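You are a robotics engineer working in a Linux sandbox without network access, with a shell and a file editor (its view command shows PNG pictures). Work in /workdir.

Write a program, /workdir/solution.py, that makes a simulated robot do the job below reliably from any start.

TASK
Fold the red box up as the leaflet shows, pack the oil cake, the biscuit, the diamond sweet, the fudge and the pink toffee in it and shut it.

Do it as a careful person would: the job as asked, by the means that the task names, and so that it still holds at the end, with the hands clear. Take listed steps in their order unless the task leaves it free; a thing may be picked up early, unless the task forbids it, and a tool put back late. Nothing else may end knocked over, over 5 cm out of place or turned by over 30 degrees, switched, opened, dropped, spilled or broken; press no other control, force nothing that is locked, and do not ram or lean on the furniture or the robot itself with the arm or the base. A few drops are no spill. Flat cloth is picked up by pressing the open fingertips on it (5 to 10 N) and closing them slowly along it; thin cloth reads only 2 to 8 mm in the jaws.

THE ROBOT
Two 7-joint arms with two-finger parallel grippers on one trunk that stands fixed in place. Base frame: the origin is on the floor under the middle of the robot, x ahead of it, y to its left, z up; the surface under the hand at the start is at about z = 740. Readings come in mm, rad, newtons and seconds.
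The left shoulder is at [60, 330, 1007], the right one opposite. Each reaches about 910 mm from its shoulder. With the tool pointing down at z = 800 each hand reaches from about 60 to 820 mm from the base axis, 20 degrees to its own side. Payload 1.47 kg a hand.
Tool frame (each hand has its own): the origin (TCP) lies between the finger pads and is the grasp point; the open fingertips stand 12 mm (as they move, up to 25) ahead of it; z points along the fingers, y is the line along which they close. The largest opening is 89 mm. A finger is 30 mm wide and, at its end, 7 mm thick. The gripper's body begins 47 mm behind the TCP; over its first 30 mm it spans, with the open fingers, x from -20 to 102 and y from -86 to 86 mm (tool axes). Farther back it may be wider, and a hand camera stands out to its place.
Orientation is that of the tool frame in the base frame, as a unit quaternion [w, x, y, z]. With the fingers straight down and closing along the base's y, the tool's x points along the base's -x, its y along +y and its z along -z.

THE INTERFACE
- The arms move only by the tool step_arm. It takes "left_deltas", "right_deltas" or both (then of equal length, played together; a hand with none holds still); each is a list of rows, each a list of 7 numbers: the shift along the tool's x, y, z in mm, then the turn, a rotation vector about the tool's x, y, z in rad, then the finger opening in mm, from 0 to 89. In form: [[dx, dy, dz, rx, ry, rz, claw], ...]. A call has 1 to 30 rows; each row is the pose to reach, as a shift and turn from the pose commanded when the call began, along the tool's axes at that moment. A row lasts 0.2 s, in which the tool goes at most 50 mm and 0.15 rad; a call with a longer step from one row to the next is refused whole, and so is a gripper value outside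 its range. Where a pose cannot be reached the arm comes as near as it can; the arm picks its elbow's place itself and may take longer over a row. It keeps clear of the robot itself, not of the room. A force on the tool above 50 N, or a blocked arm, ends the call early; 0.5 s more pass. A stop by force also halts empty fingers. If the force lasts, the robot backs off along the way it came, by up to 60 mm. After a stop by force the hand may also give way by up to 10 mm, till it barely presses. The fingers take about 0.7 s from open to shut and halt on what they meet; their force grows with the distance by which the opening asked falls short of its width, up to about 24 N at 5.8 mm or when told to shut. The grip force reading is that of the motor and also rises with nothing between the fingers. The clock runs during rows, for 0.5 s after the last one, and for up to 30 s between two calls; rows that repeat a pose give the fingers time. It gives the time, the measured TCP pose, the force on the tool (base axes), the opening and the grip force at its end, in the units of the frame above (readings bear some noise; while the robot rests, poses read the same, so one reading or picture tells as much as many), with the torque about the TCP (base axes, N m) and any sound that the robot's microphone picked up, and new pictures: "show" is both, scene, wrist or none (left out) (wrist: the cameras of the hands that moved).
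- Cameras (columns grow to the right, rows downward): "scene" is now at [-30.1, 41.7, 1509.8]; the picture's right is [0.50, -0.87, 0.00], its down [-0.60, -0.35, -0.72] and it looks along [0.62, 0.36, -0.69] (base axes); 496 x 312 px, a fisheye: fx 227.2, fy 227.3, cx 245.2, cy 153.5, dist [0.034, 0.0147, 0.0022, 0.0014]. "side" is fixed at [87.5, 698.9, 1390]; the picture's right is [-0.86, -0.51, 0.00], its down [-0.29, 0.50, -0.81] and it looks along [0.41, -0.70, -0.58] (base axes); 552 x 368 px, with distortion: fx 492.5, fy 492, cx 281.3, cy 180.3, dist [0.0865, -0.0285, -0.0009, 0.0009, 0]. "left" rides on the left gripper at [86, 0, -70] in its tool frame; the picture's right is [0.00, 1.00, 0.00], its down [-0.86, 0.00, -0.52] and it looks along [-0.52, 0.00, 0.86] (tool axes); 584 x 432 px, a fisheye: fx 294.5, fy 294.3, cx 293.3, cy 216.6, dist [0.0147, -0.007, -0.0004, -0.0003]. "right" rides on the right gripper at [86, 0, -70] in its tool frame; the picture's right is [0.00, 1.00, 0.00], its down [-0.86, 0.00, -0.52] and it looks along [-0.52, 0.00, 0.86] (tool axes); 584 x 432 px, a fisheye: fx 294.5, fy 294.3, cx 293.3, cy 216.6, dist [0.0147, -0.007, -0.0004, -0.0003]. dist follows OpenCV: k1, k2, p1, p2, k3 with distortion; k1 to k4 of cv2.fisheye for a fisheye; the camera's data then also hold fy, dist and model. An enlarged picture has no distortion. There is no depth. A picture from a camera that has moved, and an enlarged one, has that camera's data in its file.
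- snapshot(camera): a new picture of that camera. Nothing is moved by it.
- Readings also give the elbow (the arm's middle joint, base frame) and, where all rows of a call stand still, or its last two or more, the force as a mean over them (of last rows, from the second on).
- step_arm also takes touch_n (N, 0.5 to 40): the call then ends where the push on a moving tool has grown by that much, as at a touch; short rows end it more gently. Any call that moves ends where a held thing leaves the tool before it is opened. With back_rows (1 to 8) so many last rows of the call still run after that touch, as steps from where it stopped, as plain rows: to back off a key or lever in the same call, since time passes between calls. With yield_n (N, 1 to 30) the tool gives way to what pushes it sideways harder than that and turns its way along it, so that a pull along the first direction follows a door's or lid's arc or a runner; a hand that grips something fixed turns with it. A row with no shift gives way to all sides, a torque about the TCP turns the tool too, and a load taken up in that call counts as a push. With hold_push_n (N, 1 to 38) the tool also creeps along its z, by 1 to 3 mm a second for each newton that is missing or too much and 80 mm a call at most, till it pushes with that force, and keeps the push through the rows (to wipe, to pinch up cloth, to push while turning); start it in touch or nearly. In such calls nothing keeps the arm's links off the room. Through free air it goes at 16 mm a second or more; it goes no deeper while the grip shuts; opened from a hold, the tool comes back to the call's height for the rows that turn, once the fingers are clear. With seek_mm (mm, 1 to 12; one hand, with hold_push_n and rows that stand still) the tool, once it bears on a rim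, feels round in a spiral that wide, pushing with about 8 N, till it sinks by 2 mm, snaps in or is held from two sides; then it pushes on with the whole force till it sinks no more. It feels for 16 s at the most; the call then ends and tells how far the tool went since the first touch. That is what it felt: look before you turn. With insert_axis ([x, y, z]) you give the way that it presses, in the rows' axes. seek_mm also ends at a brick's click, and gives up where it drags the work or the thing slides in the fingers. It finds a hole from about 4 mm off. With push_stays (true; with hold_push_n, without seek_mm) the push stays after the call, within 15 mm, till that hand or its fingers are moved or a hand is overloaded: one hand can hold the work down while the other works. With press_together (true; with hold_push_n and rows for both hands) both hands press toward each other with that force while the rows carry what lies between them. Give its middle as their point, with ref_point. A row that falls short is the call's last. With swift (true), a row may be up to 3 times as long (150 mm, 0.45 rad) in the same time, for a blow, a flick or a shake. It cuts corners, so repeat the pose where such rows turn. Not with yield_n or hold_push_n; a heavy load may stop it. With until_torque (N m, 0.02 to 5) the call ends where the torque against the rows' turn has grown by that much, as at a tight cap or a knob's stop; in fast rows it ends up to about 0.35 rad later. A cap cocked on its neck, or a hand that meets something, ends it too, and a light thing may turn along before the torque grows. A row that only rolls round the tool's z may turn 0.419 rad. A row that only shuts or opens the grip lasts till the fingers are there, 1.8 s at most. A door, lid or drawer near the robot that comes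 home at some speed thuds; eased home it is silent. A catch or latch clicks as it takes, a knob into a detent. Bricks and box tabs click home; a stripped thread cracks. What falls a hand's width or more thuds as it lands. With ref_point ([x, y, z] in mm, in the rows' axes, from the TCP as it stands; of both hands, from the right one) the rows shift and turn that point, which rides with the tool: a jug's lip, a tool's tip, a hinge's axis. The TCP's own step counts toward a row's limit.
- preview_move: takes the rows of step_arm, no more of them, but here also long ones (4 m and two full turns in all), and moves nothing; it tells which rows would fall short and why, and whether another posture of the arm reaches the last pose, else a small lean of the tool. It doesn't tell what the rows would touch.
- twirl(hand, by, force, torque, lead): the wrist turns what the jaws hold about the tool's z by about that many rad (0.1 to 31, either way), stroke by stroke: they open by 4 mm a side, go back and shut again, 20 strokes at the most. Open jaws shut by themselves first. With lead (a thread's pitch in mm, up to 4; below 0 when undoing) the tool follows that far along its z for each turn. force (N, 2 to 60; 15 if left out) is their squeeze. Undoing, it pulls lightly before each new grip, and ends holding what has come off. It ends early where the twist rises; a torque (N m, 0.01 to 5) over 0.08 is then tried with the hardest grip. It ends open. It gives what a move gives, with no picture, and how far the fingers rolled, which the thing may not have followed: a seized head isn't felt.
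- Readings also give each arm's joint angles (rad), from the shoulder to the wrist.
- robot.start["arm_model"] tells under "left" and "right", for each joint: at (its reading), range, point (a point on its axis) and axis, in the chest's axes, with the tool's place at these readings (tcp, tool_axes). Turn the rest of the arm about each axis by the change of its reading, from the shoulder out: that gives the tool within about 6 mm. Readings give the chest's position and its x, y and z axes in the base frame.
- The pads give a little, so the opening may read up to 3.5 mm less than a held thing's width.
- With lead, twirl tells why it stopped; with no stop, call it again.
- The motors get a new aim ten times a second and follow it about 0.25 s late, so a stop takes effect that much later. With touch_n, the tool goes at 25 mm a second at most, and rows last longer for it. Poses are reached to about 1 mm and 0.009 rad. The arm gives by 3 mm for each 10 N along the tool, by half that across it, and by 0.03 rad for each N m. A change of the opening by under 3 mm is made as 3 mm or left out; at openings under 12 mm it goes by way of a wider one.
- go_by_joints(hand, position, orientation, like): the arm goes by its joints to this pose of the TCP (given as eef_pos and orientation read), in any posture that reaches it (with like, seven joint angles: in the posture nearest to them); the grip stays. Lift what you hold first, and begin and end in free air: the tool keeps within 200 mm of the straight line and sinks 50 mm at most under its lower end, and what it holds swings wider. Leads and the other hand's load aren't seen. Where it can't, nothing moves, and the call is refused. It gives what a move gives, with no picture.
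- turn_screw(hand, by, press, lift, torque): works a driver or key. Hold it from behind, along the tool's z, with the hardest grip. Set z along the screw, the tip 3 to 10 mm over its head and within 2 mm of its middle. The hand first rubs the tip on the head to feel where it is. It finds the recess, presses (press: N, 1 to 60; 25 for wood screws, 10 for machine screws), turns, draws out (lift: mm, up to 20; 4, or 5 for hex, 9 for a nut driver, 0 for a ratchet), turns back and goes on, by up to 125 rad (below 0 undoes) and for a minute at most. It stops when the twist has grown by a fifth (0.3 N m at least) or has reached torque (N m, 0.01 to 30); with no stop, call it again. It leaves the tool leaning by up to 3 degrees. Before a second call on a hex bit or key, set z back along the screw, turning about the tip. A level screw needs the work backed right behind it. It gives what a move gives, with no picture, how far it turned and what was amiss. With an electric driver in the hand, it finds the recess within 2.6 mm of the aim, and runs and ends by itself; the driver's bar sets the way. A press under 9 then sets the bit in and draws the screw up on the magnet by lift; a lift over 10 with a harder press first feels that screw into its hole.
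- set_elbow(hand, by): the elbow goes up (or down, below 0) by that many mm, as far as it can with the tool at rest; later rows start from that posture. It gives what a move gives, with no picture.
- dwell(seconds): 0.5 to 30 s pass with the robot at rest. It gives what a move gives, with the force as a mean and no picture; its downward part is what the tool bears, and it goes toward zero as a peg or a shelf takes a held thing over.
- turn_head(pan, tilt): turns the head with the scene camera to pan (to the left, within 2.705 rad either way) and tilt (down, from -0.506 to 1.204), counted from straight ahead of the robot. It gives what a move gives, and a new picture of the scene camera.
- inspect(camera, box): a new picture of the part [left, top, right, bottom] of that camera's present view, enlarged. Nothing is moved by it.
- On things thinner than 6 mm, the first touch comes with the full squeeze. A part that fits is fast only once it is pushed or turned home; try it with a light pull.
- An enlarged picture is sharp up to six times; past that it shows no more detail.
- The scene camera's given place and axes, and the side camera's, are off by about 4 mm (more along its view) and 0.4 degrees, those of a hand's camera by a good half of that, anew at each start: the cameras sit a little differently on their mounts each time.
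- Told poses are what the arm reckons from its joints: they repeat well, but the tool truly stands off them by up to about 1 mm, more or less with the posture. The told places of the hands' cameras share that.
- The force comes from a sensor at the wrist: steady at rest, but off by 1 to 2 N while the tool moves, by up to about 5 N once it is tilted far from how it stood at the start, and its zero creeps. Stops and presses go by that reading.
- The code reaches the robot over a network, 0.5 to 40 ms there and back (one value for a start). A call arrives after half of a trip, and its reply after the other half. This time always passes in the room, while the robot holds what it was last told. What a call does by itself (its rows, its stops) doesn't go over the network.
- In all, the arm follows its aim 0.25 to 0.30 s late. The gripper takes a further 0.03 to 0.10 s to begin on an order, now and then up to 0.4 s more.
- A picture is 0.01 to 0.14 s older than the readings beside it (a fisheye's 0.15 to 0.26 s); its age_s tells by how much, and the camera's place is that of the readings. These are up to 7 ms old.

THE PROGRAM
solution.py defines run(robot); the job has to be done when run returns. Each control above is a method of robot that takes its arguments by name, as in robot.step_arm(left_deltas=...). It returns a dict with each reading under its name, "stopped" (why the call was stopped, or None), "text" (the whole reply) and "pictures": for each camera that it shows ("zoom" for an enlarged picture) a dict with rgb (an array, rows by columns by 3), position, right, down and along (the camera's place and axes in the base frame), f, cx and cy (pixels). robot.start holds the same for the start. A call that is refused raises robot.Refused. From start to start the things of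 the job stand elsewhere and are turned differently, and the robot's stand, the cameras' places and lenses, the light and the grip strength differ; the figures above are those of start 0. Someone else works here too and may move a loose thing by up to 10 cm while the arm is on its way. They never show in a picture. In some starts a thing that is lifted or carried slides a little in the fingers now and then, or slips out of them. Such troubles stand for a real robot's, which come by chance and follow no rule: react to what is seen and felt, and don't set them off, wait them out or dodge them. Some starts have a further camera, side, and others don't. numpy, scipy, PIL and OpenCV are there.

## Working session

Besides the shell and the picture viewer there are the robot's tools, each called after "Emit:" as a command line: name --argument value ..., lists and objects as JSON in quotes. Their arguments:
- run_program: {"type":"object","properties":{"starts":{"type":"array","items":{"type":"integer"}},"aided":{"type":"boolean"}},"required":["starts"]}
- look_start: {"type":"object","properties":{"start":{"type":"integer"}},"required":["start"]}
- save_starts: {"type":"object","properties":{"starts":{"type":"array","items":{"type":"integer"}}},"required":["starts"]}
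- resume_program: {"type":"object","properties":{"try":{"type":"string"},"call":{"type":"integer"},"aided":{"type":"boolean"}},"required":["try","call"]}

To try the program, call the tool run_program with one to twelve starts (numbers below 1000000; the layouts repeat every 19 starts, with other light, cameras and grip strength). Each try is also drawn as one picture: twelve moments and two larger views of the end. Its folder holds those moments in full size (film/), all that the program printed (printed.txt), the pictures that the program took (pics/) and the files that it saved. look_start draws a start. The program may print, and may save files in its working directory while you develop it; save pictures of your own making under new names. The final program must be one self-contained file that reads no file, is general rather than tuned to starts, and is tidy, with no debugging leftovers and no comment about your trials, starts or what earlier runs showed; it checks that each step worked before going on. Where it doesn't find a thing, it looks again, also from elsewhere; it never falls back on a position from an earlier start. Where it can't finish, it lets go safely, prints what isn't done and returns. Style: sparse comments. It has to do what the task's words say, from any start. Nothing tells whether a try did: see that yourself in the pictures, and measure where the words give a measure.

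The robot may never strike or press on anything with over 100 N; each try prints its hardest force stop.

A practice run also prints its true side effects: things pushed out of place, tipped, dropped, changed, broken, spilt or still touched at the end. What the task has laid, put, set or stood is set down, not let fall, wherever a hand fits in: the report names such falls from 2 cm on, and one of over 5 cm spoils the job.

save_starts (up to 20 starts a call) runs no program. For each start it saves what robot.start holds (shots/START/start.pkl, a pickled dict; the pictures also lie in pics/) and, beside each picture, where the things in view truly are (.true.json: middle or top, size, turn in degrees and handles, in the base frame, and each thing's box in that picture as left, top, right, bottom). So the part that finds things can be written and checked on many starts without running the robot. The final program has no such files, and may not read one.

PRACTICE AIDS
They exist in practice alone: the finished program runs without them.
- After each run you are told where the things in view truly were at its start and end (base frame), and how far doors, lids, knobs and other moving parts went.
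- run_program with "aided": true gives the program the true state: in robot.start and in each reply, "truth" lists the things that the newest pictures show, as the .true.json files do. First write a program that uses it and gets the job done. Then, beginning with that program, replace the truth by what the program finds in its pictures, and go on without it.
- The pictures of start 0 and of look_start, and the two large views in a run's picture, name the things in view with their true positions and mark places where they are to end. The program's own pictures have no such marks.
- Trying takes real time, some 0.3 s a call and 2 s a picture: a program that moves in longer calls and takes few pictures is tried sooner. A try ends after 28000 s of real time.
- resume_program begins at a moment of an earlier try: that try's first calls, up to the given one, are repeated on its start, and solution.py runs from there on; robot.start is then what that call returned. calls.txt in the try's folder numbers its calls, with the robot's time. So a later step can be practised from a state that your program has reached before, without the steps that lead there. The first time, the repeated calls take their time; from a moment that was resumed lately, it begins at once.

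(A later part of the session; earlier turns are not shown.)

View /workdir/v/all_scene.png

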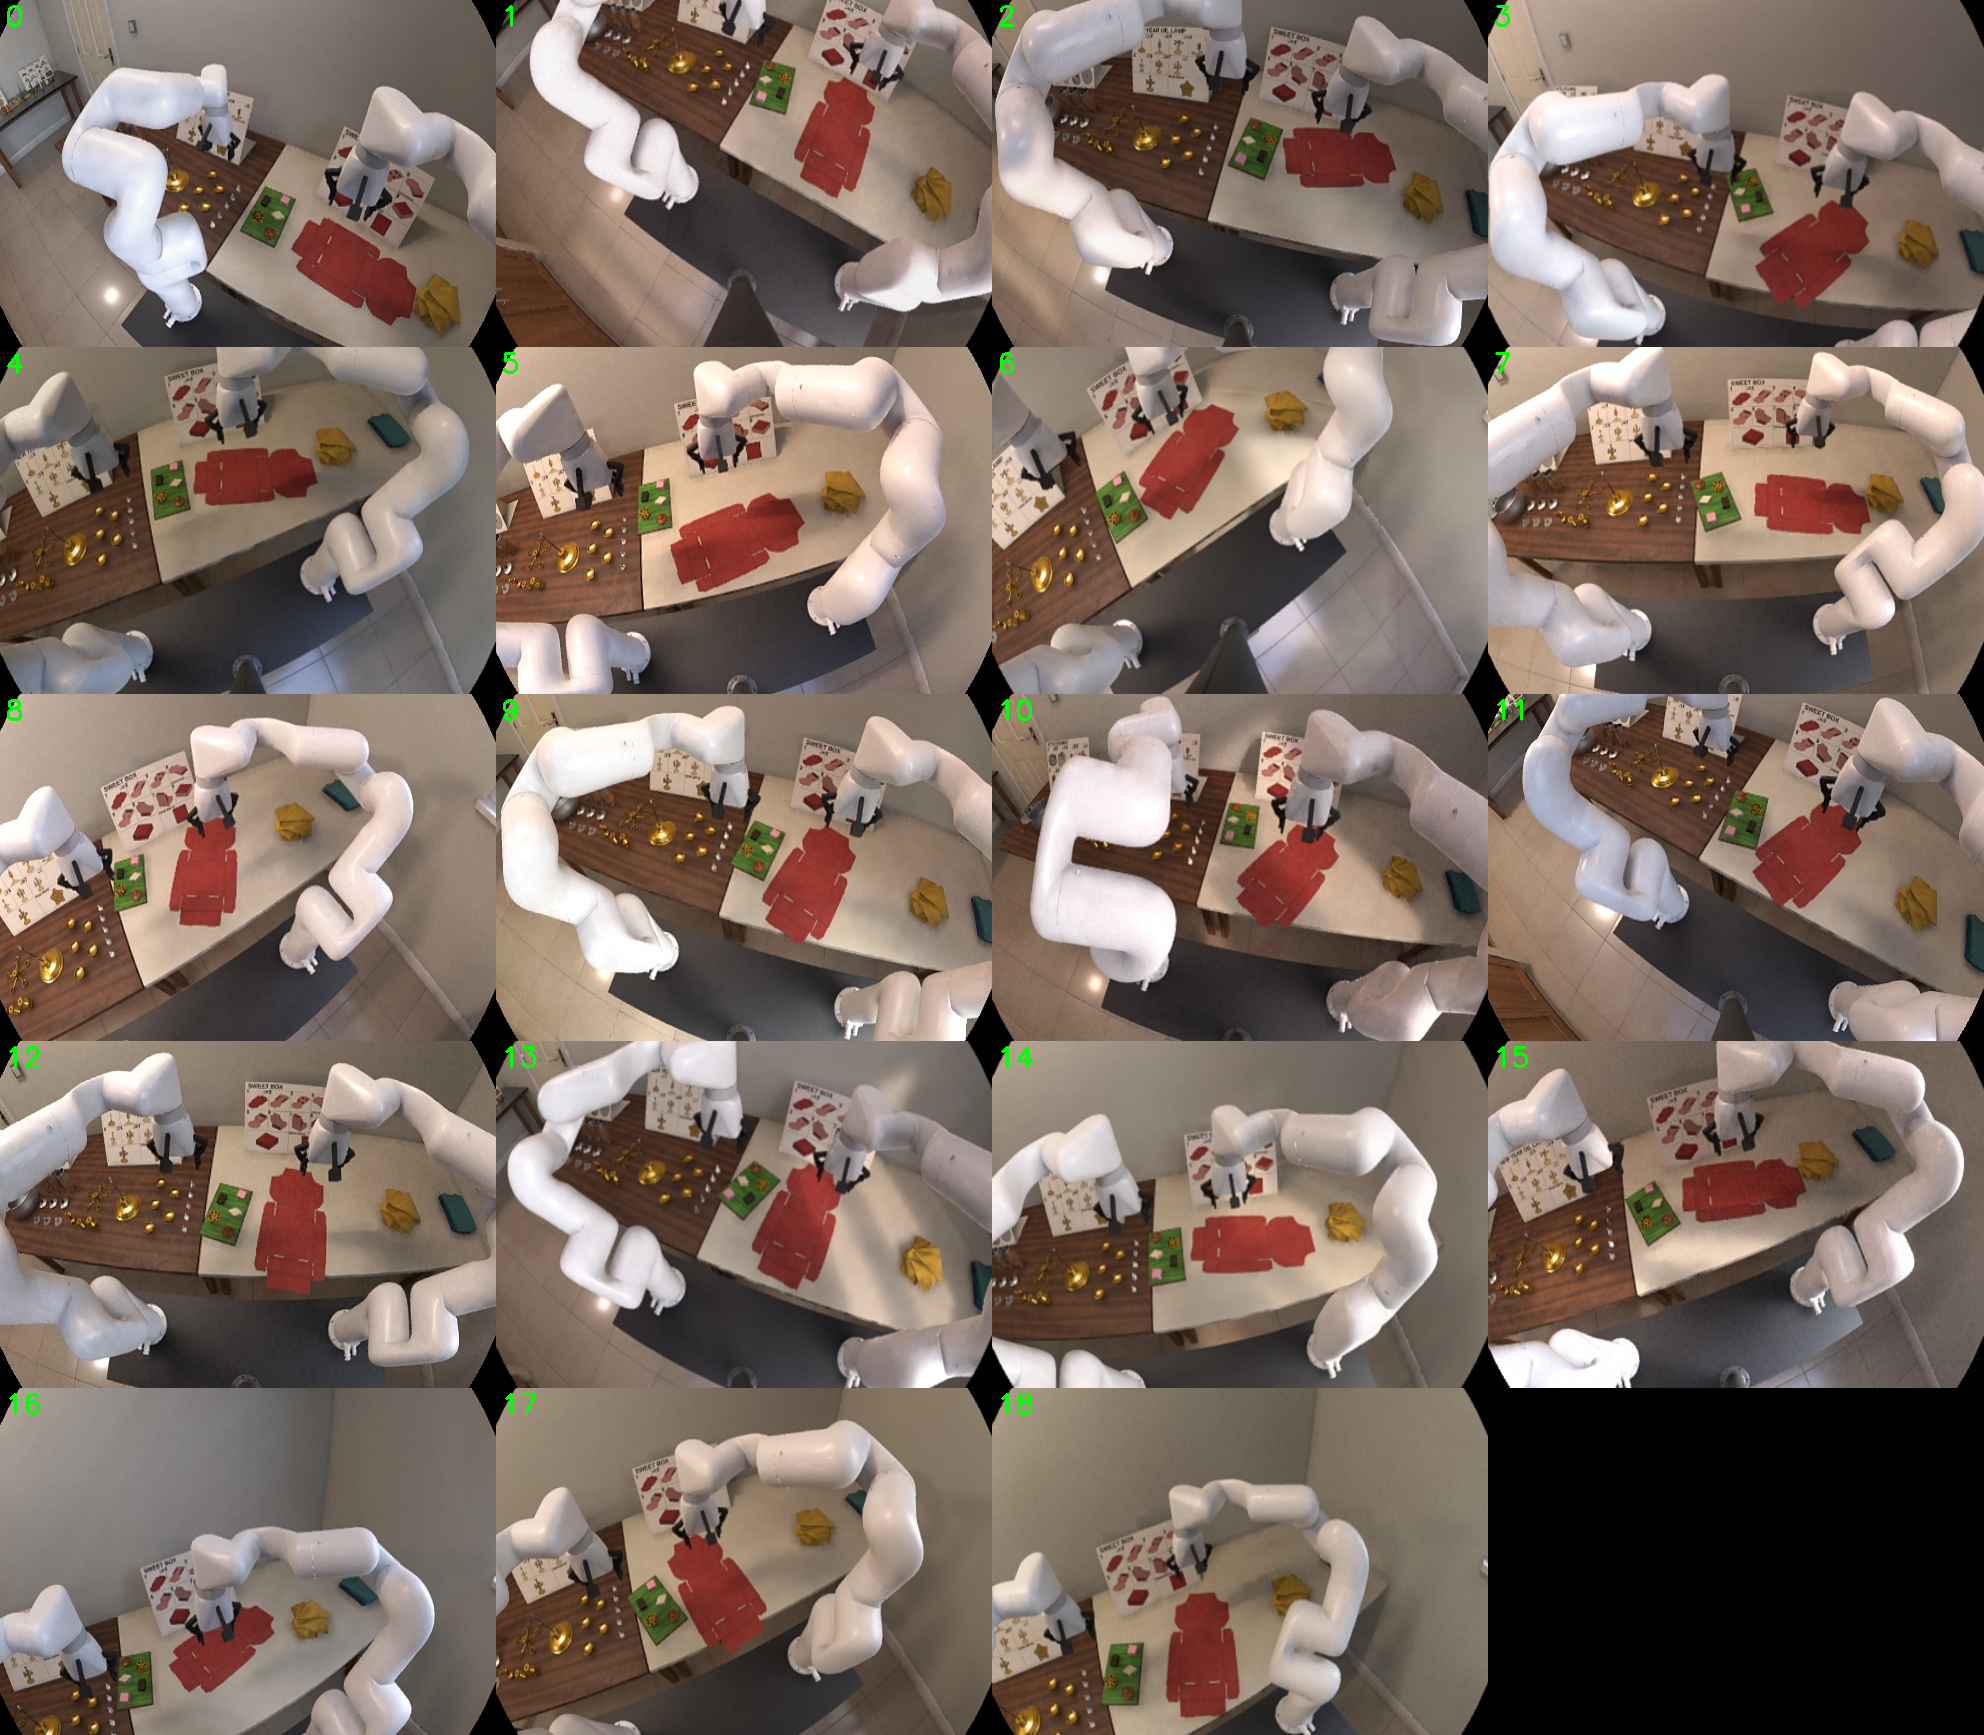

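View /workdir/v/all_right.png

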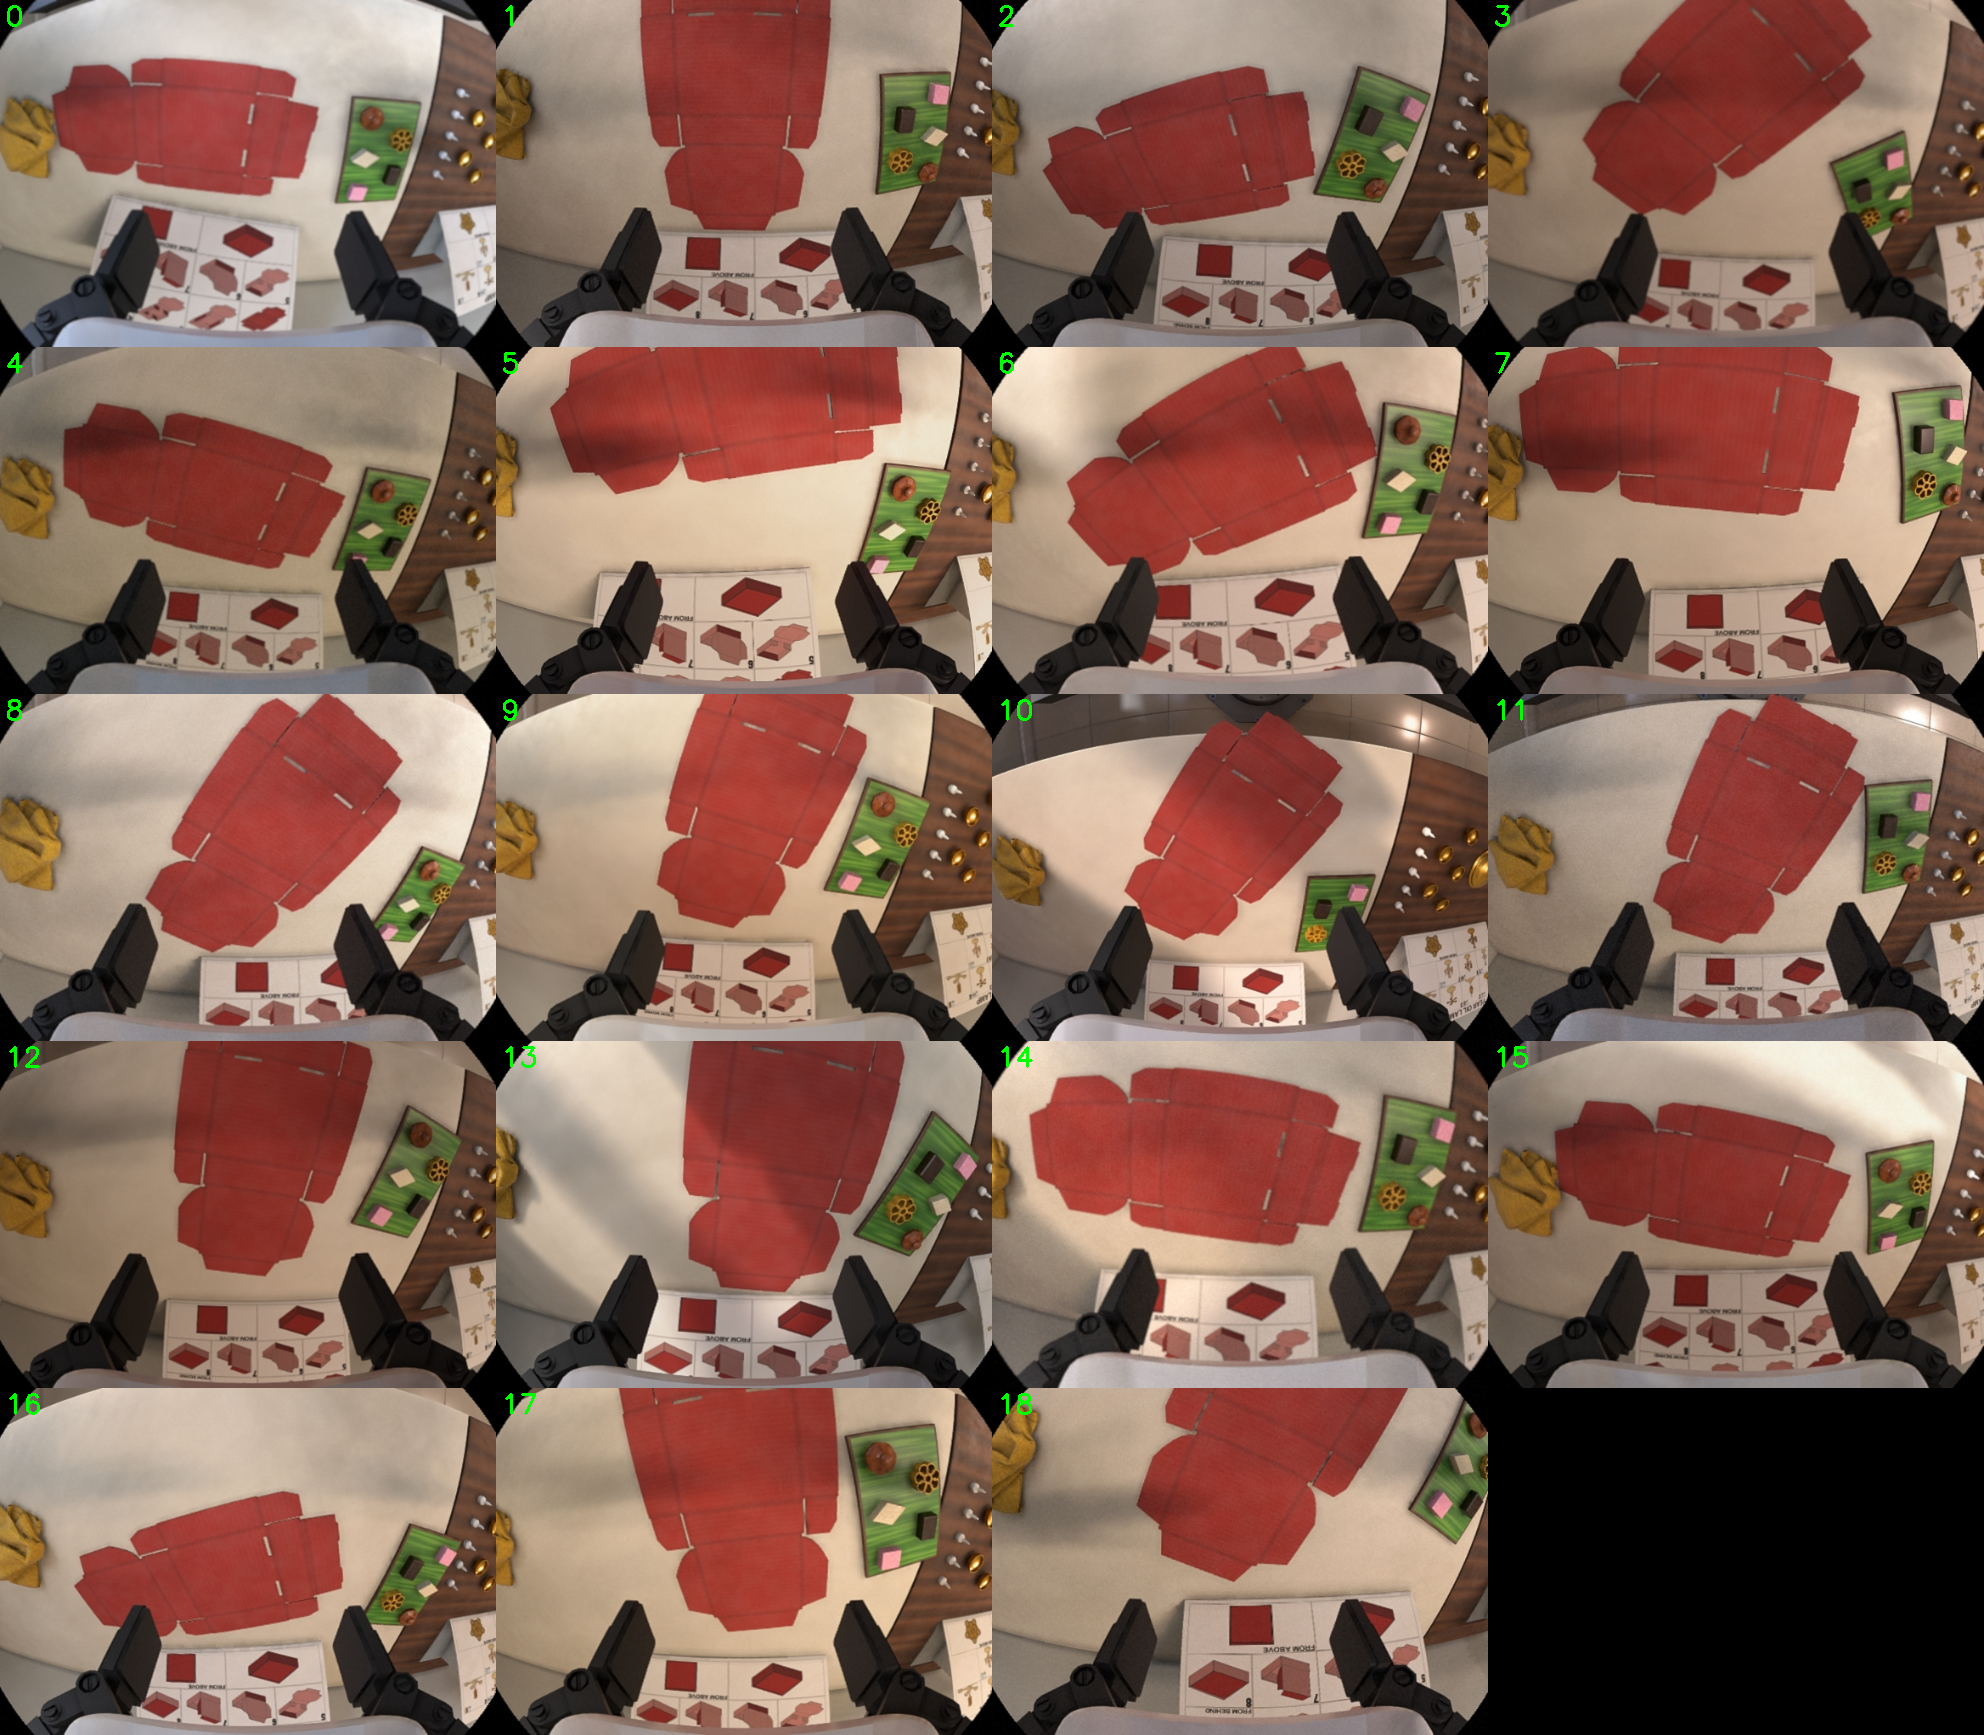

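```bash
cd /workdir; python3 -c "
import pickle, json, glob
for s in range(19):
    d=pickle.load(open(f'shots/{s}/start.pkl','rb'))
    T={}
    for f in glob.glob(f'shots/{s}/pics/*.true.json'):
        for t in json.load(open(f))['things']:
            T[t['name']]=t
    print(s,d['left_eef_pos'],d['right_eef_pos'],d['head pan, tilt'], list(d['pictures']))
    for n in ['red box','red box inside','oil cake','biscuit','diamond sweet','fudge','pink toffee']:
        t=T.get(n)
        if t: print('    ',n,t.get('centre',t.get('top')),t['size'],t['yaw'])
    print('    ',[n for n in T if n not in ['red box','red box inside','oil cake','biscuit','diamond sweet','fudge','pink toffee']])
"
```

```text
0 [473.0, 432.1, 988.3] [390.9, -24.9, 1076.8] [0.525, 0.766] ['scene', 'right', 'left', 'side']
     red box [463.0, -102.0, 741.0] [163.0, 163.0, 3.0] 172.0
     red box inside [462.0, -103.0, 743.0] [136.0, 126.0] 172.0
     oil cake [423.0, 190.0, 762.0] [47.0, 47.0, 29.0] -88.0
     biscuit [462.0, 263.0, 756.0] [49.0, 49.0, 16.0] -88.0
     diamond sweet [505.0, 193.0, 756.0] [58.0, 38.0, 17.0] -80.0
     fudge [544.0, 266.0, 758.0] [44.0, 30.0, 20.0] -4.0
     pink toffee [587.0, 196.0, 757.0] [34.0, 34.0, 18.0] -95.0
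     ['cotton wick', 'oil cup']
1 [438.6, 282.0, 1045.4] [521.8, -86.7, 1024.4] [0.504, 1.201] ['scene', 'right', 'left', 'side']
     red box [466.0, -104.0, 741.0] [163.0, 163.0, 3.0] -91.0
     red box inside [468.0, -104.0, 743.0] [136.0, 126.0] -91.0
     oil cake [642.0, 264.0, 762.0] [47.0, 47.0, 29.0] 102.0
     biscuit [617.0, 185.0, 756.0] [49.0, 49.0, 16.0] 102.0
     diamond sweet [562.0, 247.0, 756.0] [58.0, 38.0, 17.0] 110.0
     fudge [536.0, 168.0, 758.0] [44.0, 30.0, 20.0] -174.0
     pink toffee [482.0, 230.0, 757.0] [34.0, 34.0, 18.0] 95.0
     ['red box back wall', 'red box left back ear', 'red box left side', 'cotton wick', 'red box right back ear', 'red box right side', 'red box lid']
2 [434.9, 159.0, 1065.0] [436.4, -155.5, 1022.1] [0.241, 1.04] ['scene', 'right', 'left', 'side']
     red box [536.0, -229.0, 741.0] [163.0, 163.0, 3.0] -166.0
     red box inside [536.0, -231.0, 743.0] [136.0, 126.0] -166.0
     oil cake [587.0, 89.0, 762.0] [47.0, 47.0, 29.0] 80.0
     biscuit [535.0, 25.0, 756.0] [49.0, 49.0, 16.0] 80.0
     diamond sweet [507.0, 103.0, 756.0] [58.0, 38.0, 17.0] 88.0
     fudge [454.0, 39.0, 758.0] [44.0, 30.0, 20.0] 164.0
     pink toffee [426.0, 117.0, 757.0] [34.0, 34.0, 18.0] 73.0
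     ['red box right front ear', 'red box front wall', 'red box wall top', 'red box right side', 'red box inner wall', 'cotton wick', 'red box left front ear']
3 [428.5, 174.7, 1004.7] [429.6, -171.7, 1020.9] [0.229, 0.791] ['scene', 'right', 'left', 'side']
     red box [387.0, -168.0, 741.0] [163.0, 163.0, 3.0] -136.0
     red box inside [388.0, -169.0, 743.0] [136.0, 126.0] -136.0
     oil cake [660.0, 172.0, 762.0] [47.0, 47.0, 29.0] 118.0
     biscuit [658.0, 89.0, 756.0] [49.0, 49.0, 16.0] 118.0
     diamond sweet [588.0, 133.0, 756.0] [58.0, 38.0, 17.0] 126.0
     fudge [586.0, 50.0, 758.0] [44.0, 30.0, 20.0] -158.0
     pink toffee [516.0, 94.0, 757.0] [34.0, 34.0, 18.0] 111.0
     ['cotton wick', 'red box back wall', 'red box left side', 'oil cup', 'red box left back ear', 'red box right side']
4 [424.0, 185.0, 1054.5] [424.2, -185.2, 1045.6] [-0.38, 1.059] ['scene', 'right', 'left', 'side']
     red box [525.0, -219.0, 741.0] [163.0, 163.0, 3.0] 162.0
     red box inside [525.0, -221.0, 743.0] [136.0, 126.0] 162.0
     oil cake [494.0, 45.0, 762.0] [47.0, 47.0, 29.0] -95.0
     biscuit [541.0, 113.0, 756.0] [49.0, 49.0, 16.0] -95.0
     diamond sweet [576.0, 38.0, 756.0] [58.0, 38.0, 17.0] -87.0
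     fudge [623.0, 106.0, 758.0] [44.0, 30.0, 20.0] -11.0
     pink toffee [657.0, 31.0, 757.0] [34.0, 34.0, 18.0] -102.0
     ['red box right side', 'cotton wick', 'red box right front ear', 'red box right back ear', 'oil cup', 'red box front wall']
5 [382.5, 259.9, 1074.5] [458.4, -63.2, 1005.1] [-0.237, 0.991] ['scene', 'right', 'left', 'side']
     red box [357.0, -36.0, 741.0] [163.0, 163.0, 3.0] -169.0
     red box inside [357.0, -38.0, 743.0] [136.0, 126.0] -169.0
     oil cake [502.0, 185.0, 762.0] [47.0, 47.0, 29.0] -90.0
     biscuit [542.0, 257.0, 756.0] [49.0, 49.0, 16.0] -90.0
     diamond sweet [584.0, 186.0, 756.0] [58.0, 38.0, 17.0] -82.0
     fudge [624.0, 258.0, 758.0] [44.0, 30.0, 20.0] -6.0
     pink toffee [666.0, 187.0, 757.0] [34.0, 34.0, 18.0] -97.0
     ['red box left side', 'red box left back ear', 'red box back wall', 'red box left front ear', 'red box left lid wing', 'red box front wall', 'red box lid', 'red box wall top', 'red box right side']
6 [423.5, 186.7, 1074.1] [446.4, -121.7, 1000.3] [-0.59, 1.201] ['scene', 'right', 'left', 'side']
     red box [463.0, -124.0, 741.0] [163.0, 163.0, 3.0] -152.0
     red box inside [464.0, -126.0, 743.0] [136.0, 126.0] -152.0
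     oil cake [393.0, 113.0, 762.0] [47.0, 47.0, 29.0] -87.0
     biscuit [430.0, 187.0, 756.0] [49.0, 49.0, 16.0] -87.0
     diamond sweet [475.0, 118.0, 756.0] [58.0, 38.0, 17.0] -79.0
     fudge [512.0, 192.0, 758.0] [44.0, 30.0, 20.0] -3.0
     pink toffee [557.0, 122.0, 757.0] [34.0, 34.0, 18.0] -94.0
     ['red box right side', 'red box front wall', 'red box back wall', 'red box left side', 'red box wall top', 'red box right front ear', 'red box right back ear', 'red box inner wall', 'red box left front ear']
7 [432.8, 163.5, 1058.9] [551.9, -266.1, 1000.7] [-0.023, 0.998] ['scene', 'right', 'left', 'side']
     red box [514.0, -292.0, 741.0] [163.0, 163.0, 3.0] 173.0
     red box inside [514.0, -294.0, 743.0] [136.0, 126.0] 173.0
     oil cake [599.0, 124.0, 762.0] [47.0, 47.0, 29.0] 109.0
     biscuit [584.0, 43.0, 756.0] [49.0, 49.0, 16.0] 109.0
     diamond sweet [521.0, 97.0, 756.0] [58.0, 38.0, 17.0] 117.0
     fudge [506.0, 16.0, 758.0] [44.0, 30.0, 20.0] -167.0
     pink toffee [444.0, 70.0, 757.0] [34.0, 34.0, 18.0] 102.0
     ['red box left side', 'red box front wall', 'red box left front ear', 'red box wall top', 'red box inner wall', 'red box back wall', 'red box right side', 'red box left back ear', 'red box right front ear']
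8 [441.2, 140.1, 1029.3] [437.3, -249.7, 1009.2] [-0.593, 0.916] ['scene', 'right', 'left', 'side']
     red box [477.0, -192.0, 741.0] [163.0, 163.0, 3.0] -124.0
     red box inside [479.0, -193.0, 743.0] [136.0, 126.0] -124.0
     oil cake [556.0, 83.0, 762.0] [47.0, 47.0, 29.0] -104.0
     biscuit [614.0, 143.0, 756.0] [49.0, 49.0, 16.0] -104.0
     diamond sweet [636.0, 63.0, 756.0] [58.0, 38.0, 17.0] -96.0
     fudge [693.0, 123.0, 758.0] [44.0, 30.0, 20.0] -20.0
     pink toffee [715.0, 43.0, 757.0] [34.0, 34.0, 18.0] -111.0
     ['red box right side', 'red box right back ear', 'red box right front ear', 'red box front wall', 'red box back wall', 'cotton wick', 'red box wall top']
9 [424.4, 184.9, 1012.6] [440.4, -142.7, 1053.4] [0.286, 0.986] ['scene', 'right', 'left', 'side']
     red box [417.0, -115.0, 741.0] [163.0, 163.0, 3.0] -110.0
     red box inside [419.0, -116.0, 743.0] [136.0, 126.0] -110.0
     oil cake [445.0, 86.0, 762.0] [47.0, 47.0, 29.0] -101.0
     biscuit [499.0, 149.0, 756.0] [49.0, 49.0, 16.0] -101.0
     diamond sweet [525.0, 71.0, 756.0] [58.0, 38.0, 17.0] -93.0
     fudge [579.0, 134.0, 758.0] [44.0, 30.0, 20.0] -17.0
     pink toffee [606.0, 55.0, 757.0] [34.0, 34.0, 18.0] -108.0
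     ['cotton wick', 'oil cup', 'leaf-lined board', 'red box back wall']
10 [440.4, 302.1, 1050.1] [384.8, -73.4, 1067.8] [0.195, 0.967] ['scene', 'right', 'left', 'side']
     red box [451.0, -76.0, 741.0] [163.0, 163.0, 3.0] -124.0
     red box inside [452.0, -77.0, 743.0] [136.0, 126.0] -124.0
     oil cake [757.0, 173.0, 762.0] [47.0, 47.0, 29.0] 92.0
     biscuit [718.0, 100.0, 756.0] [49.0, 49.0, 16.0] 92.0
     diamond sweet [675.0, 171.0, 756.0] [58.0, 38.0, 17.0] 100.0
     fudge [636.0, 98.0, 758.0] [44.0, 30.0, 20.0] 176.0
     pink toffee [593.0, 168.0, 757.0] [34.0, 34.0, 18.0] 85.0
     ['cotton wick', 'oil cup', 'red box front wall', 'red box wall top', 'red box right front ear']
11 [462.6, 366.9, 987.7] [388.5, -50.5, 1053.4] [0.489, 1.108] ['scene', 'right', 'left', 'side']
     red box [430.0, -10.0, 741.0] [163.0, 163.0, 3.0] -114.0
     red box inside [432.0, -11.0, 743.0] [136.0, 126.0] -114.0
     oil cake [540.0, 309.0, 762.0] [47.0, 47.0, 29.0] 103.0
     biscuit [516.0, 230.0, 756.0] [49.0, 49.0, 16.0] 103.0
     diamond sweet [460.0, 291.0, 756.0] [58.0, 38.0, 17.0] 111.0
     fudge [436.0, 212.0, 758.0] [44.0, 30.0, 20.0] -173.0
     pink toffee [380.0, 273.0, 757.0] [34.0, 34.0, 18.0] 96.0
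     ['cotton wick', 'oil cup', 'leaf-lined board']
12 [417.7, 197.7, 1049.8] [418.2, -198.1, 1036.2] [0.031, 0.974] ['scene', 'right', 'left', 'side']
     red box [376.0, -167.0, 741.0] [163.0, 163.0, 3.0] -100.0
     red box inside [378.0, -167.0, 743.0] [136.0, 126.0] -100.0
     oil cake [387.0, 79.0, 762.0] [47.0, 47.0, 29.0] -106.0
     biscuit [446.0, 137.0, 756.0] [49.0, 49.0, 16.0] -106.0
     diamond sweet [466.0, 57.0, 756.0] [58.0, 38.0, 17.0] -98.0
     fudge [525.0, 115.0, 758.0] [44.0, 30.0, 20.0] -22.0
     pink toffee [545.0, 35.0, 757.0] [34.0, 34.0, 18.0] -113.0
     ['red box back wall', 'cotton wick', 'red box right side', 'red box right back ear', 'red box left side', 'oil cup', 'red box left back ear']
13 [395.8, 239.0, 1049.3] [453.4, -92.2, 980.6] [0.36, 1.005] ['scene', 'right', 'left', 'side']
     red box [402.0, -33.0, 741.0] [163.0, 163.0, 3.0] -98.0
     red box inside [404.0, -33.0, 743.0] [136.0, 126.0] -98.0
     oil cake [599.0, 198.0, 762.0] [47.0, 47.0, 29.0] 68.0
     biscuit [534.0, 147.0, 756.0] [49.0, 49.0, 16.0] 68.0
     diamond sweet [523.0, 229.0, 756.0] [58.0, 38.0, 17.0] 76.0
     fudge [458.0, 177.0, 758.0] [44.0, 30.0, 20.0] 152.0
     pink toffee [447.0, 259.0, 757.0] [34.0, 34.0, 18.0] 61.0
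     ['red box back wall', 'red box right back ear', 'red box right side', 'red box lid', 'red box right lid wing', 'red box left back ear', 'red box left side', 'red box front wall', 'red box right front ear']
14 [418.8, 197.1, 1057.5] [492.8, -98.6, 994.8] [-0.218, 0.817] ['scene', 'right', 'left', 'side']
     red box [522.0, -128.0, 741.0] [163.0, 163.0, 3.0] 170.0
     red box inside [522.0, -130.0, 743.0] [136.0, 126.0] 170.0
     oil cake [601.0, 210.0, 762.0] [47.0, 47.0, 29.0] 91.0
     biscuit [562.0, 137.0, 756.0] [49.0, 49.0, 16.0] 91.0
     diamond sweet [519.0, 208.0, 756.0] [58.0, 38.0, 17.0] 99.0
     fudge [480.0, 135.0, 758.0] [44.0, 30.0, 20.0] 175.0
     pink toffee [437.0, 206.0, 757.0] [34.0, 34.0, 18.0] 84.0
     ['red box right side', 'red box front wall', 'red box right front ear', 'red box wall top', 'red box back wall', 'red box left side', 'red box inner wall', 'red box right back ear', 'red box left front ear']
15 [428.6, 174.9, 1064.6] [419.2, -197.7, 1039.8] [-0.363, 1.005] ['scene', 'right', 'left', 'side']
     red box [509.0, -204.0, 742.0] [163.0, 163.0, 3.0] 167.0
     red box inside [508.0, -206.0, 743.0] [136.0, 126.0] 167.0
     oil cake [456.0, 61.0, 762.0] [47.0, 47.0, 29.0] -73.0
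     biscuit [475.0, 142.0, 756.0] [49.0, 49.0, 16.0] -73.0
     diamond sweet [535.0, 85.0, 756.0] [58.0, 38.0, 17.0] -65.0
     fudge [554.0, 166.0, 758.0] [44.0, 30.0, 20.0] 11.0
     pink toffee [614.0, 108.0, 757.0] [34.0, 34.0, 18.0] -80.0
     ['red box right side', 'red box right back ear', 'red box right front ear', 'red box back wall', 'red box front wall', 'leaf-lined board', 'cotton wick', 'red box wall top']
16 [424.0, 184.7, 1004.0] [423.5, -186.8, 1015.8] [-0.504, 0.538] ['scene', 'right', 'left', 'side']
     red box [577.0, -217.0, 741.0] [163.0, 163.0, 3.0] -165.0
     red box inside [578.0, -219.0, 743.0] [136.0, 126.0] -165.0
     oil cake [680.0, 157.0, 762.0] [47.0, 47.0, 29.0] 80.0
     biscuit [627.0, 94.0, 756.0] [49.0, 49.0, 16.0] 80.0
     diamond sweet [599.0, 172.0, 756.0] [58.0, 38.0, 17.0] 88.0
     fudge [546.0, 108.0, 758.0] [44.0, 30.0, 20.0] 164.0
     pink toffee [518.0, 186.0, 757.0] [34.0, 34.0, 18.0] 73.0
     ['cotton wick', 'red box right front ear', 'red box right side', 'oil cup', 'red box front wall', 'leaf-lined board']
17 [424.3, 184.6, 1002.8] [442.4, -135.2, 992.4] [-0.459, 0.899] ['scene', 'right', 'left', 'side']
     red box [381.0, -150.0, 741.0] [163.0, 163.0, 3.0] -83.0
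     red box inside [383.0, -149.0, 743.0] [136.0, 126.0] -83.0
     oil cake [380.0, 39.0, 762.0] [47.0, 47.0, 29.0] -72.0
     biscuit [396.0, 120.0, 756.0] [49.0, 49.0, 16.0] -72.0
     diamond sweet [458.0, 65.0, 756.0] [58.0, 38.0, 17.0] -64.0
     fudge [474.0, 146.0, 758.0] [44.0, 30.0, 20.0] 12.0
     pink toffee [535.0, 90.0, 757.0] [34.0, 34.0, 18.0] -79.0
     ['red box back wall', 'cotton wick', 'leaf-lined board', 'red box left back ear', 'red box left side', 'red box right back ear', 'red box right side']
18 [485.9, 202.8, 982.7] [560.0, -222.6, 989.2] [-0.555, 0.674] ['scene', 'right', 'left', 'side']
     red box [385.0, -151.0, 741.0] [163.0, 163.0, 3.0] -115.0
     red box inside [387.0, -151.0, 743.0] [136.0, 126.0] -115.0
     oil cake [395.0, 141.0, 762.0] [47.0, 47.0, 29.0] -112.0
     biscuit [461.0, 193.0, 756.0] [49.0, 49.0, 16.0] -112.0
     diamond sweet [471.0, 111.0, 756.0] [58.0, 38.0, 17.0] -104.0
     fudge [537.0, 162.0, 758.0] [44.0, 30.0, 20.0] -28.0
     pink toffee [547.0, 80.0, 757.0] [34.0, 34.0, 18.0] -119.0
     ['leaf-lined board', 'red box lid', 'cotton wick', 'red box back wall', 'red box left lid wing', 'red box right lid wing']
```

```bash
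cd /workdir; python3 -c "
import pickle, json, glob, numpy as np
P={}
for s in range(19):
    T={}
    for f in glob.glob(f'shots/{s}/pics/*.true.json'):
        for t in json.load(open(f))['things']:
            T[t['name']]=t
    b=T['red box']; a=np.radians(b['yaw']); R=np.array([[np.cos(a),np.sin(a)],[-np.sin(a),np.cos(a)]])
    for n,t in T.items():
        if n.startswith('red box') :
            c=np.array(t.get('centre',t.get('top')))
            P.setdefault(n,[]).append((s,np.round(R@(c[:2]-b['centre'][:2]),1).tolist(),c[2],t['size'],t['yaw']-b['yaw'],{k:v for k,v in t.items() if k not in ('name','centre','size','yaw','box')}))
        if n.startswith('leaf'): print(s,t)
for n,l in P.items():
    print(n)
    for x in l[:4]: print('   ',x)
"
```

```text
Traceback (most recent call last):
  File "<string>", line 13, in <module>
    P.setdefault(n,[]).append((s,np.round(R@(c[:2]-b['centre'][:2]),1).tolist(),c[2],t['size'],t['yaw']-b['yaw'],{k:v for k,v in t.items() if k not in ('name','centre','size','yaw','box')}))
                                                                                     ~^^^^^^^^
KeyError: 'size'
```

```bash
cd /workdir; cat > solution.py <<'EOF'
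import numpy as np, cv2
from scipy.spatial.transform import Rotation as Ro
def run(robot):
    print([m for m in dir(robot) if not m.startswith('_')])
    s=robot.start
    def pose(r,h):
        q=r[h+'_orientation']; return np.array(r[h+'_eef_pos']), Ro.from_quat([q[1],q[2],q[3],q[0]]).as_matrix()
    def go(r,h,p,R,g=89,show='wrist'):
        p0,R0=pose(r,h)
        d=R0.T@(np.array(p)-p0); w=Ro.from_matrix(R0.T@R).as_rotvec()
        n=int(max(np.linalg.norm(d)/30,np.linalg.norm(w)/0.12))+1
        rows=[list(d*(i+1)/n)+list(w*(i+1)/n)+[g] for i in range(n)]
        rows+= [rows[-1]]*2
        return robot.step_arm(**{h+'_deltas':rows},show=show)
    D=np.array([[-1,0,0],[0,1,0],[0,0,-1.]])
    print(s.get('truth'))
    r=go(s,'right',[520,-110,950],Ro.from_euler('y',-25,degrees=True).as_matrix()@D)
    print(r['text'])
    print(r.get('truth'))
    r2=robot.inspect(camera='right',box=[100,0,484,284])
    print(r2['text'])
    r=go(r,'right',[430,-110,950],Ro.from_euler('y',20,degrees=True).as_matrix()@D)
    print(r['text'])
    r2=robot.inspect(camera='right',box=[42,40,342,340])
    r2=robot.inspect(camera='right',box=[242,40,542,340])
    r=go(r,'right',[300,-400,1000],D,show='both')
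    r=robot.turn_head(pan=-0.15,tilt=0.7)
    r2=robot.inspect(camera='scene',box=[200,100,300,190])
    print({k:v for k,v in r2['pictures']['zoom'].items() if k!='rgb'},r2['pictures']['zoom']['rgb'].shape)
EOF
```

```text
(no output)
```

Emit:
run_program --starts '[0]' --aided true

```text
start 0: the program ran to its end; ended at 9 s after 8 calls; force stops 0; side effects: none; picture: runs/002_start0/film.png
truly, at the start (base frame, mm): red box middle [463.0, -102.0, 741.0], turned 172.0 degrees; oil cake middle [423.0, 190.0, 762.0], turned -88.0 degrees; red box inside top [462.0, -103.0, 743.0], turned 172.0 degrees; biscuit middle [462.0, 263.0, 756.0], turned -88.0 degrees; diamond sweet middle [505.0, 193.0, 756.0], turned -80.0 degrees; fudge middle [544.0, 266.0, 758.0], turned -4.0 degrees; pink toffee middle [587.0, 196.0, 757.0], turned -95.0 degrees; cotton wick middle [495.0, 402.0, 757.0], turned 90.0 degrees; oil cup middle [496.0, 474.0, 751.0], turned 90.0 degrees; cotton wick middle [445.0, 402.0, 757.0], turned 90.0 degrees; cotton wick middle [545.0, 402.0, 757.0], turned 90.0 degrees; cotton wick middle [395.0, 402.0, 757.0], turned 90.0 degrees; oil cup middle [392.0, 474.0, 751.0], turned 90.0 degrees; oil cup middle [444.0, 550.0, 751.0], turned 90.0 degrees; cotton wick middle [345.0, 402.0, 757.0], turned 90.0 degrees; oil cup middle [548.0, 550.0, 751.0], turned 90.0 degrees
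truly, at the end (base frame, mm): red box middle [463.0, -102.0, 741.0], turned 172.0 degrees; oil cake middle [423.0, 190.0, 762.0], turned -88.0 degrees; red box inside top [462.0, -103.0, 743.0], turned 172.0 degrees; biscuit middle [462.0, 263.0, 756.0], turned -88.0 degrees; diamond sweet middle [505.0, 193.0, 756.0], turned -80.0 degrees; fudge middle [544.0, 266.0, 758.0], turned -4.0 degrees; pink toffee middle [587.0, 196.0, 757.0], turned -95.0 degrees; cotton wick middle [495.0, 402.0, 757.0], turned 90.0 degrees; oil cup middle [496.0, 474.0, 751.0], turned 90.0 degrees; cotton wick middle [445.0, 402.0, 757.0], turned 90.0 degrees; cotton wick middle [545.0, 402.0, 757.0], turned 90.0 degrees; cotton wick middle [395.0, 402.0, 757.0], turned 90.0 degrees; oil cup middle [392.0, 474.0, 751.0], turned 90.0 degrees; oil cup middle [444.0, 550.0, 751.0], turned 90.0 degrees; cotton wick middle [345.0, 402.0, 757.0], turned 90.0 degrees; oil cup middle [548.0, 550.0, 751.0], turned 90.0 degrees
truly, parts that move: red box left side turns from 90 (shut) to 0 (open) degrees: -0 at the start, -0 to -0 on the way, -0 at the end; red box left back ear turns from 90 (shut) to 0 (open) degrees: 0 at the start, 0 to 0 on the way, 0 at the end; red box left front ear turns from 90 (shut) to 0 (open) degrees: -0 at the start, -0 to -0 on the way, -0 at the end; red box back wall turns from 90 (shut) to 0 (open) degrees: -0 at the start, -0 to -0 on the way, -0 at the end; red box front wall turns from 90 (shut) to 0 (open) degrees: -0 at the start, -0 to -0 on the way, -0 at the end; red box right side turns from 90 (shut) to 0 (open) degrees: -0 at the start, -0 to -0 on the way, -0 at the end; red box right back ear turns from 90 (shut) to 0 (open) degrees: 0 at the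 start, 0 to 0 on the way, 0 at the end; red box right front ear turns from 90 (shut) to 0 (open) degrees: -0 at the start, -0 to -0 on the way, -0 at the end
 -221.0, 741.0], 'handles': [[541.0, -241.0, 741.0]], 'moves': 'turns', 'axis': [-0.99, 0.13, 0.0], 'pivot': [559.0, -193.0, 741.0], 'now': 0.0, 'shut_open': [90.0, 0.0]}, {'name': 'red box left front ear', 'centre': [583.0, -9.0, 741.0], 'handles': [[576.0, 14.0, 741.0]], 'moves': 'turns', 'axis': [0.99, -0.13, 0.0], 'pivot': [579.0, -38.0, 741.0], 'now': -0.0, 'shut_open': [90.0, 0.0]}, {'name': 'red box back wall', 'centre': [448.0, -207.0, 741.0], 'moves': 'turns', 'axis': [-0.99, 0.13, 0.0], 'pivot': [452.0, -182.0, 741.0], 'now': -0.0, 'shut_open': [90.0, 0.0]}, {'name': 'red box front wall', 'centre': [477.0, 4.0, 741.0], 'moves': 'turns', 'axis': [0.99, -0.13, 0.0], 'pivot': [474.0, -21.0, 741.0], 'now': -0.0, 'shut_open': [90.0, 0.0]}, {'name': 'cotton wick', 'centre': [495.0, 402.0, 757.0], 'size': [18.0, 18.0, 34.0], 'yaw': 90.0, 'tilt': 0, 'foot_top_z': [740.0, 774.0]}, {'name': 'oil cup', 'centre': [496.0, 474.0, 751.0], 'size': [44.0, 44.0, 22.0], 'yaw': 90.0, 'tilt': 0, 'foot_top_z': [740.0, 762.0]}, {'name': 'cotton wick', 'centre': [445.0, 402.0, 757.0], 'size': [18.0, 18.0, 34.0], 'yaw': 90.0, 'tilt': 0, 'foot_top_z': [740.0, 774.0]}, {'name': 'cotton wick', 'centre': [545.0, 402.0, 757.0], 'size': [18.0, 18.0, 34.0], 'yaw': 90.0, 'tilt': 0, 'foot_top_z': [740.0, 774.0]}]
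1.01 times; it has an f, cx and cy of its own
time: 4.7
left_eef_pos: [473.0, 432.3, 988.4]
left_orientation: [0.001, -0.001, 1.0, -0.001]
left_force: [0.4, 0.3, 0.2]
left_mean force: [-0.01, 0.29, 0.11]
left_wrist_torque: [-0.05, 0.05, -0.01]
left_gripper_width: 88.8
left_grasp_force: 0.0
left_joint angles: [-0.949, -0.206, 0.658, 2.152, 0.14, 1.155, 2.786]
left_elbow: [75.0, 296.0, 1301.8]
right_eef_pos: [430.0, -109.7, 949.8]
right_orientation: [-0.17, -0.001, 0.985, -0.001]
right_force: [0.4, 0.3, 0.2]
right_mean force: [-0.05, 0.25, 0.34]
right_wrist_torque: [-0.02, 0.03, 0.0]
right_gripper_width: 88.8
right_grasp_force: 0.0
right_joint angles: [0.92, 0.15, -0.49, 1.902, 0.209, 1.428, -2.784]
right_elbow: [133.8, -274.0, 1290.0]
right joints allow a turn about the tool's z of: [6.283, -0.175]
chest position: [0.0, -0.1, 1006.9]
chest axes: [[1.0, 0.0, 0.0], [0.0, 1.0, 0.0], [0.0, 0.0, 1.0]]
head pan, tilt: [0.525, 0.766]
{'position': array([ -17.1,  -12.7, 1515.3]), 'right': array([-0.1488, -0.9889,  0.    ]), 'down': array([-0.6373,  0.0959, -0.7646]), 'along': array([ 0.7561, -0.1138, -0.6445]), 'f': 1091.6, 'cx': 223.3, 'cy': 291.0, 'age_s': 0.241} (496, 496, 3)
```

```bash
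cd /workdir; ls -R runs/002_start0; cat runs/002_start0/calls.txt; head -c 600 runs/002_start0/printed.txt; python3 -c "
import pickle, json, glob, numpy as np
P={}
for s in range(19):
    T={}
    for f in glob.glob(f'shots/{s}/pics/*.true.json'):
        for t in json.load(open(f))['things']:
            T[t['name']]=t
    b=T['red box']; a=np.radians(b['yaw']); R=np.array([[np.cos(a),np.sin(a),0],[-np.sin(a),np.cos(a),0],[0,0,1]])
    c0=np.array(b['centre']); c0[2]=740
    L=lambda p: R@(np.array(p)-c0)
    for n,t in T.items():
        if n.startswith('red box') and 'pivot' in t:
            P.setdefault(n,[]).append(np.r_[L(t['centre']),L(t['pivot']),R@t['axis'],t['shut_open'],L(t['handles'][0]) if 'handles' in t else [0,0,0]])
        if n.startswith('leaf'): print(s,t)
np.set_printoptions(suppress=True,linewidth=200,precision=1)
for n,l in P.items():
    print(n.ljust(26),len(l),np.mean(l,0))
"
```

```text
runs/002_start0:
calls.txt
film
film.png
pics
printed.txt
solution.py

runs/002_start0/film:
00_0s.png
01_0s.png
02_8s.png
03_8s.png
04_8s.png
05_8s.png
06_9s.png
07_9s.png
08_9s.png
09_9s.png
10_9s.png
11_9s.png

runs/002_start0/pics:
000_left.json
000_left.png
000_right.json
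000_right.png
000_scene.json
000_scene.png
000_side.json
000_side.png
001_right.json
001_right.png
002_zoom.json
002_zoom.png
003_right.json
003_right.png
004_zoom.json
004_zoom.png
005_zoom.json
005_zoom.png
006_right.json
006_right.png
006_scene.json
006_scene.png
007_scene.json
007_scene.png
008_zoom.json
008_zoom.png
1 2.4 s step_arm
2 2.4 s inspect
3 4.7 s step_arm
4 4.8 s inspect
5 4.8 s inspect
6 7.9 s step_arm
7 9.4 s turn_head
8 9.4 s inspect
['Refused', 'start']
[{'name': 'red box', 'centre': [463.0, -102.0, 741.0], 'size': [163.0, 163.0, 3.0], 'yaw': 172.0, 'tilt': 0, 'foot_top_z': [740.0, 743.0]}, {'name': 'oil cake', 'centre': [423.0, 190.0, 762.0], 'size': [47.0, 47.0, 29.0], 'yaw': -88.0, 'tilt': 0, 'foot_top_z': [748.0, 777.0]}, {'name': 'red box inside', 'top': [462.0, -103.0, 743.0], 'size': [136.0, 126.0], 'yaw': 172.0}, {'name': 'biscuit', 'centre': [462.0, 263.0, 756.0], 'size': [49.0, 49.0, 16.0], 'yaw': -88.0, 'tilt': 0, 'foot_top_z': [748.0, 764.0]}, {'name': 'diamond sweet', 'centre': [505.0, 193.0, 756.0], 'size': 9 {'name': 'leaf-lined board', 'centre': [532.0, 106.0, 744.0], 'size': [150.0, 240.0, 8.0], 'yaw': -101.0, 'tilt': 0, 'foot_top_z': [740.0, 748.0], 'box': [183, 109, 309, 280]}
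11 {'name': 'leaf-lined board', 'centre': [468.0, 256.0, 744.0], 'size': [150.0, 240.0, 8.0], 'yaw': 103.0, 'tilt': 0, 'foot_top_z': [740.0, 748.0], 'box': [95, 16, 284, 238]}
15 {'name': 'leaf-lined board', 'centre': [525.0, 119.0, 744.0], 'size': [150.0, 240.0, 8.0], 'yaw': -73.0, 'tilt': 0, 'foot_top_z': [740.0, 748.0], 'box': [174, 92, 323, 260]}
16 {'name': 'leaf-lined board', 'centre': [593.0, 136.0, 744.0], 'size': [150.0, 240.0, 8.0], 'yaw': 80.0, 'tilt': 0, 'foot_top_z': [740.0, 748.0], 'box': [206, 160, 330, 310]}
17 {'name': 'leaf-lined board', 'centre': [446.0, 99.0, 744.0], 'size': [150.0, 240.0, 8.0], 'yaw': -72.0, 'tilt': 0, 'foot_top_z': [740.0, 748.0], 'box': [119, 31, 309, 245]}
18 {'name': 'leaf-lined board', 'centre': [485.0, 144.0, 744.0], 'size': [150.0, 240.0, 8.0], 'yaw': -112.0, 'tilt': 0, 'foot_top_z': [740.0, 748.0], 'box': [162, 10, 355, 241]}
red box back wall          13 [ -0.1 107.    1.1  -0.2  81.7   1.1   1.    0.    0.   90.    0.    0.    0.    0. ]
red box left back ear      7 [-106.9  106.     1.  -107.6   78.     1.     1.     0.     0.    90.     0.   -96.8  127.4    1. ]
red box left side          9 [-106.7   -0.     1.   -81.6   -0.1    1.    -0.     1.     0.    90.     0.     0.     0.     0. ]
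red box right back ear     9 [106.1 106.4   1.1 107.1  78.3   1.1   1.    0.    0.   90.    0.  101.8 128.    1.1]
red box right side         14 [106.7   0.4   1.1  81.3   0.1   1.1   0.   -1.    0.   90.    0.    0.    0.    0. ]
red box lid                4 [  0.2 208.6   1.   -0.  131.5   1.    1.   -0.    0.   90.    0.    0.    0.    0. ]
red box right front ear    10 [ 106.7 -107.     1.1  107.3  -78.     1.1   -1.    -0.     0.    90.     0.   102.3 -129.8    1.1]
red box front wall         11 [  -0.  -106.7    1.1    0.1  -81.4    1.1   -1.    -0.     0.    90.     0.     0.     0.     0. ]
red box wall top           8 [   0.2 -135.     1.1    0.1 -131.2    1.1   -1.    -0.     0.    90.     0.     0.     0.     0. ]
red box inner wall         4 [   0.3 -163.1    1.     0.1 -138.1    1.    -1.    -0.     0.    90.     0.     0.4 -179.4    1. ]
red box left front ear     5 [-106.4 -107.3    1.  -107.   -77.9    1.    -1.    -0.     0.    90.     0.   -96.6 -130.     1. ]
red box left lid wing      2 [ -95.6  211.8    1.   -76.6  208.8    1.     0.     1.     0.    90.     0.  -110.1  223.4    1. ]
red box right lid wing     2 [ 96.2 211.5   1.   77.  208.4   1.   -0.   -1.    0.   90.    0.  110.8 222.7   1. ]
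```

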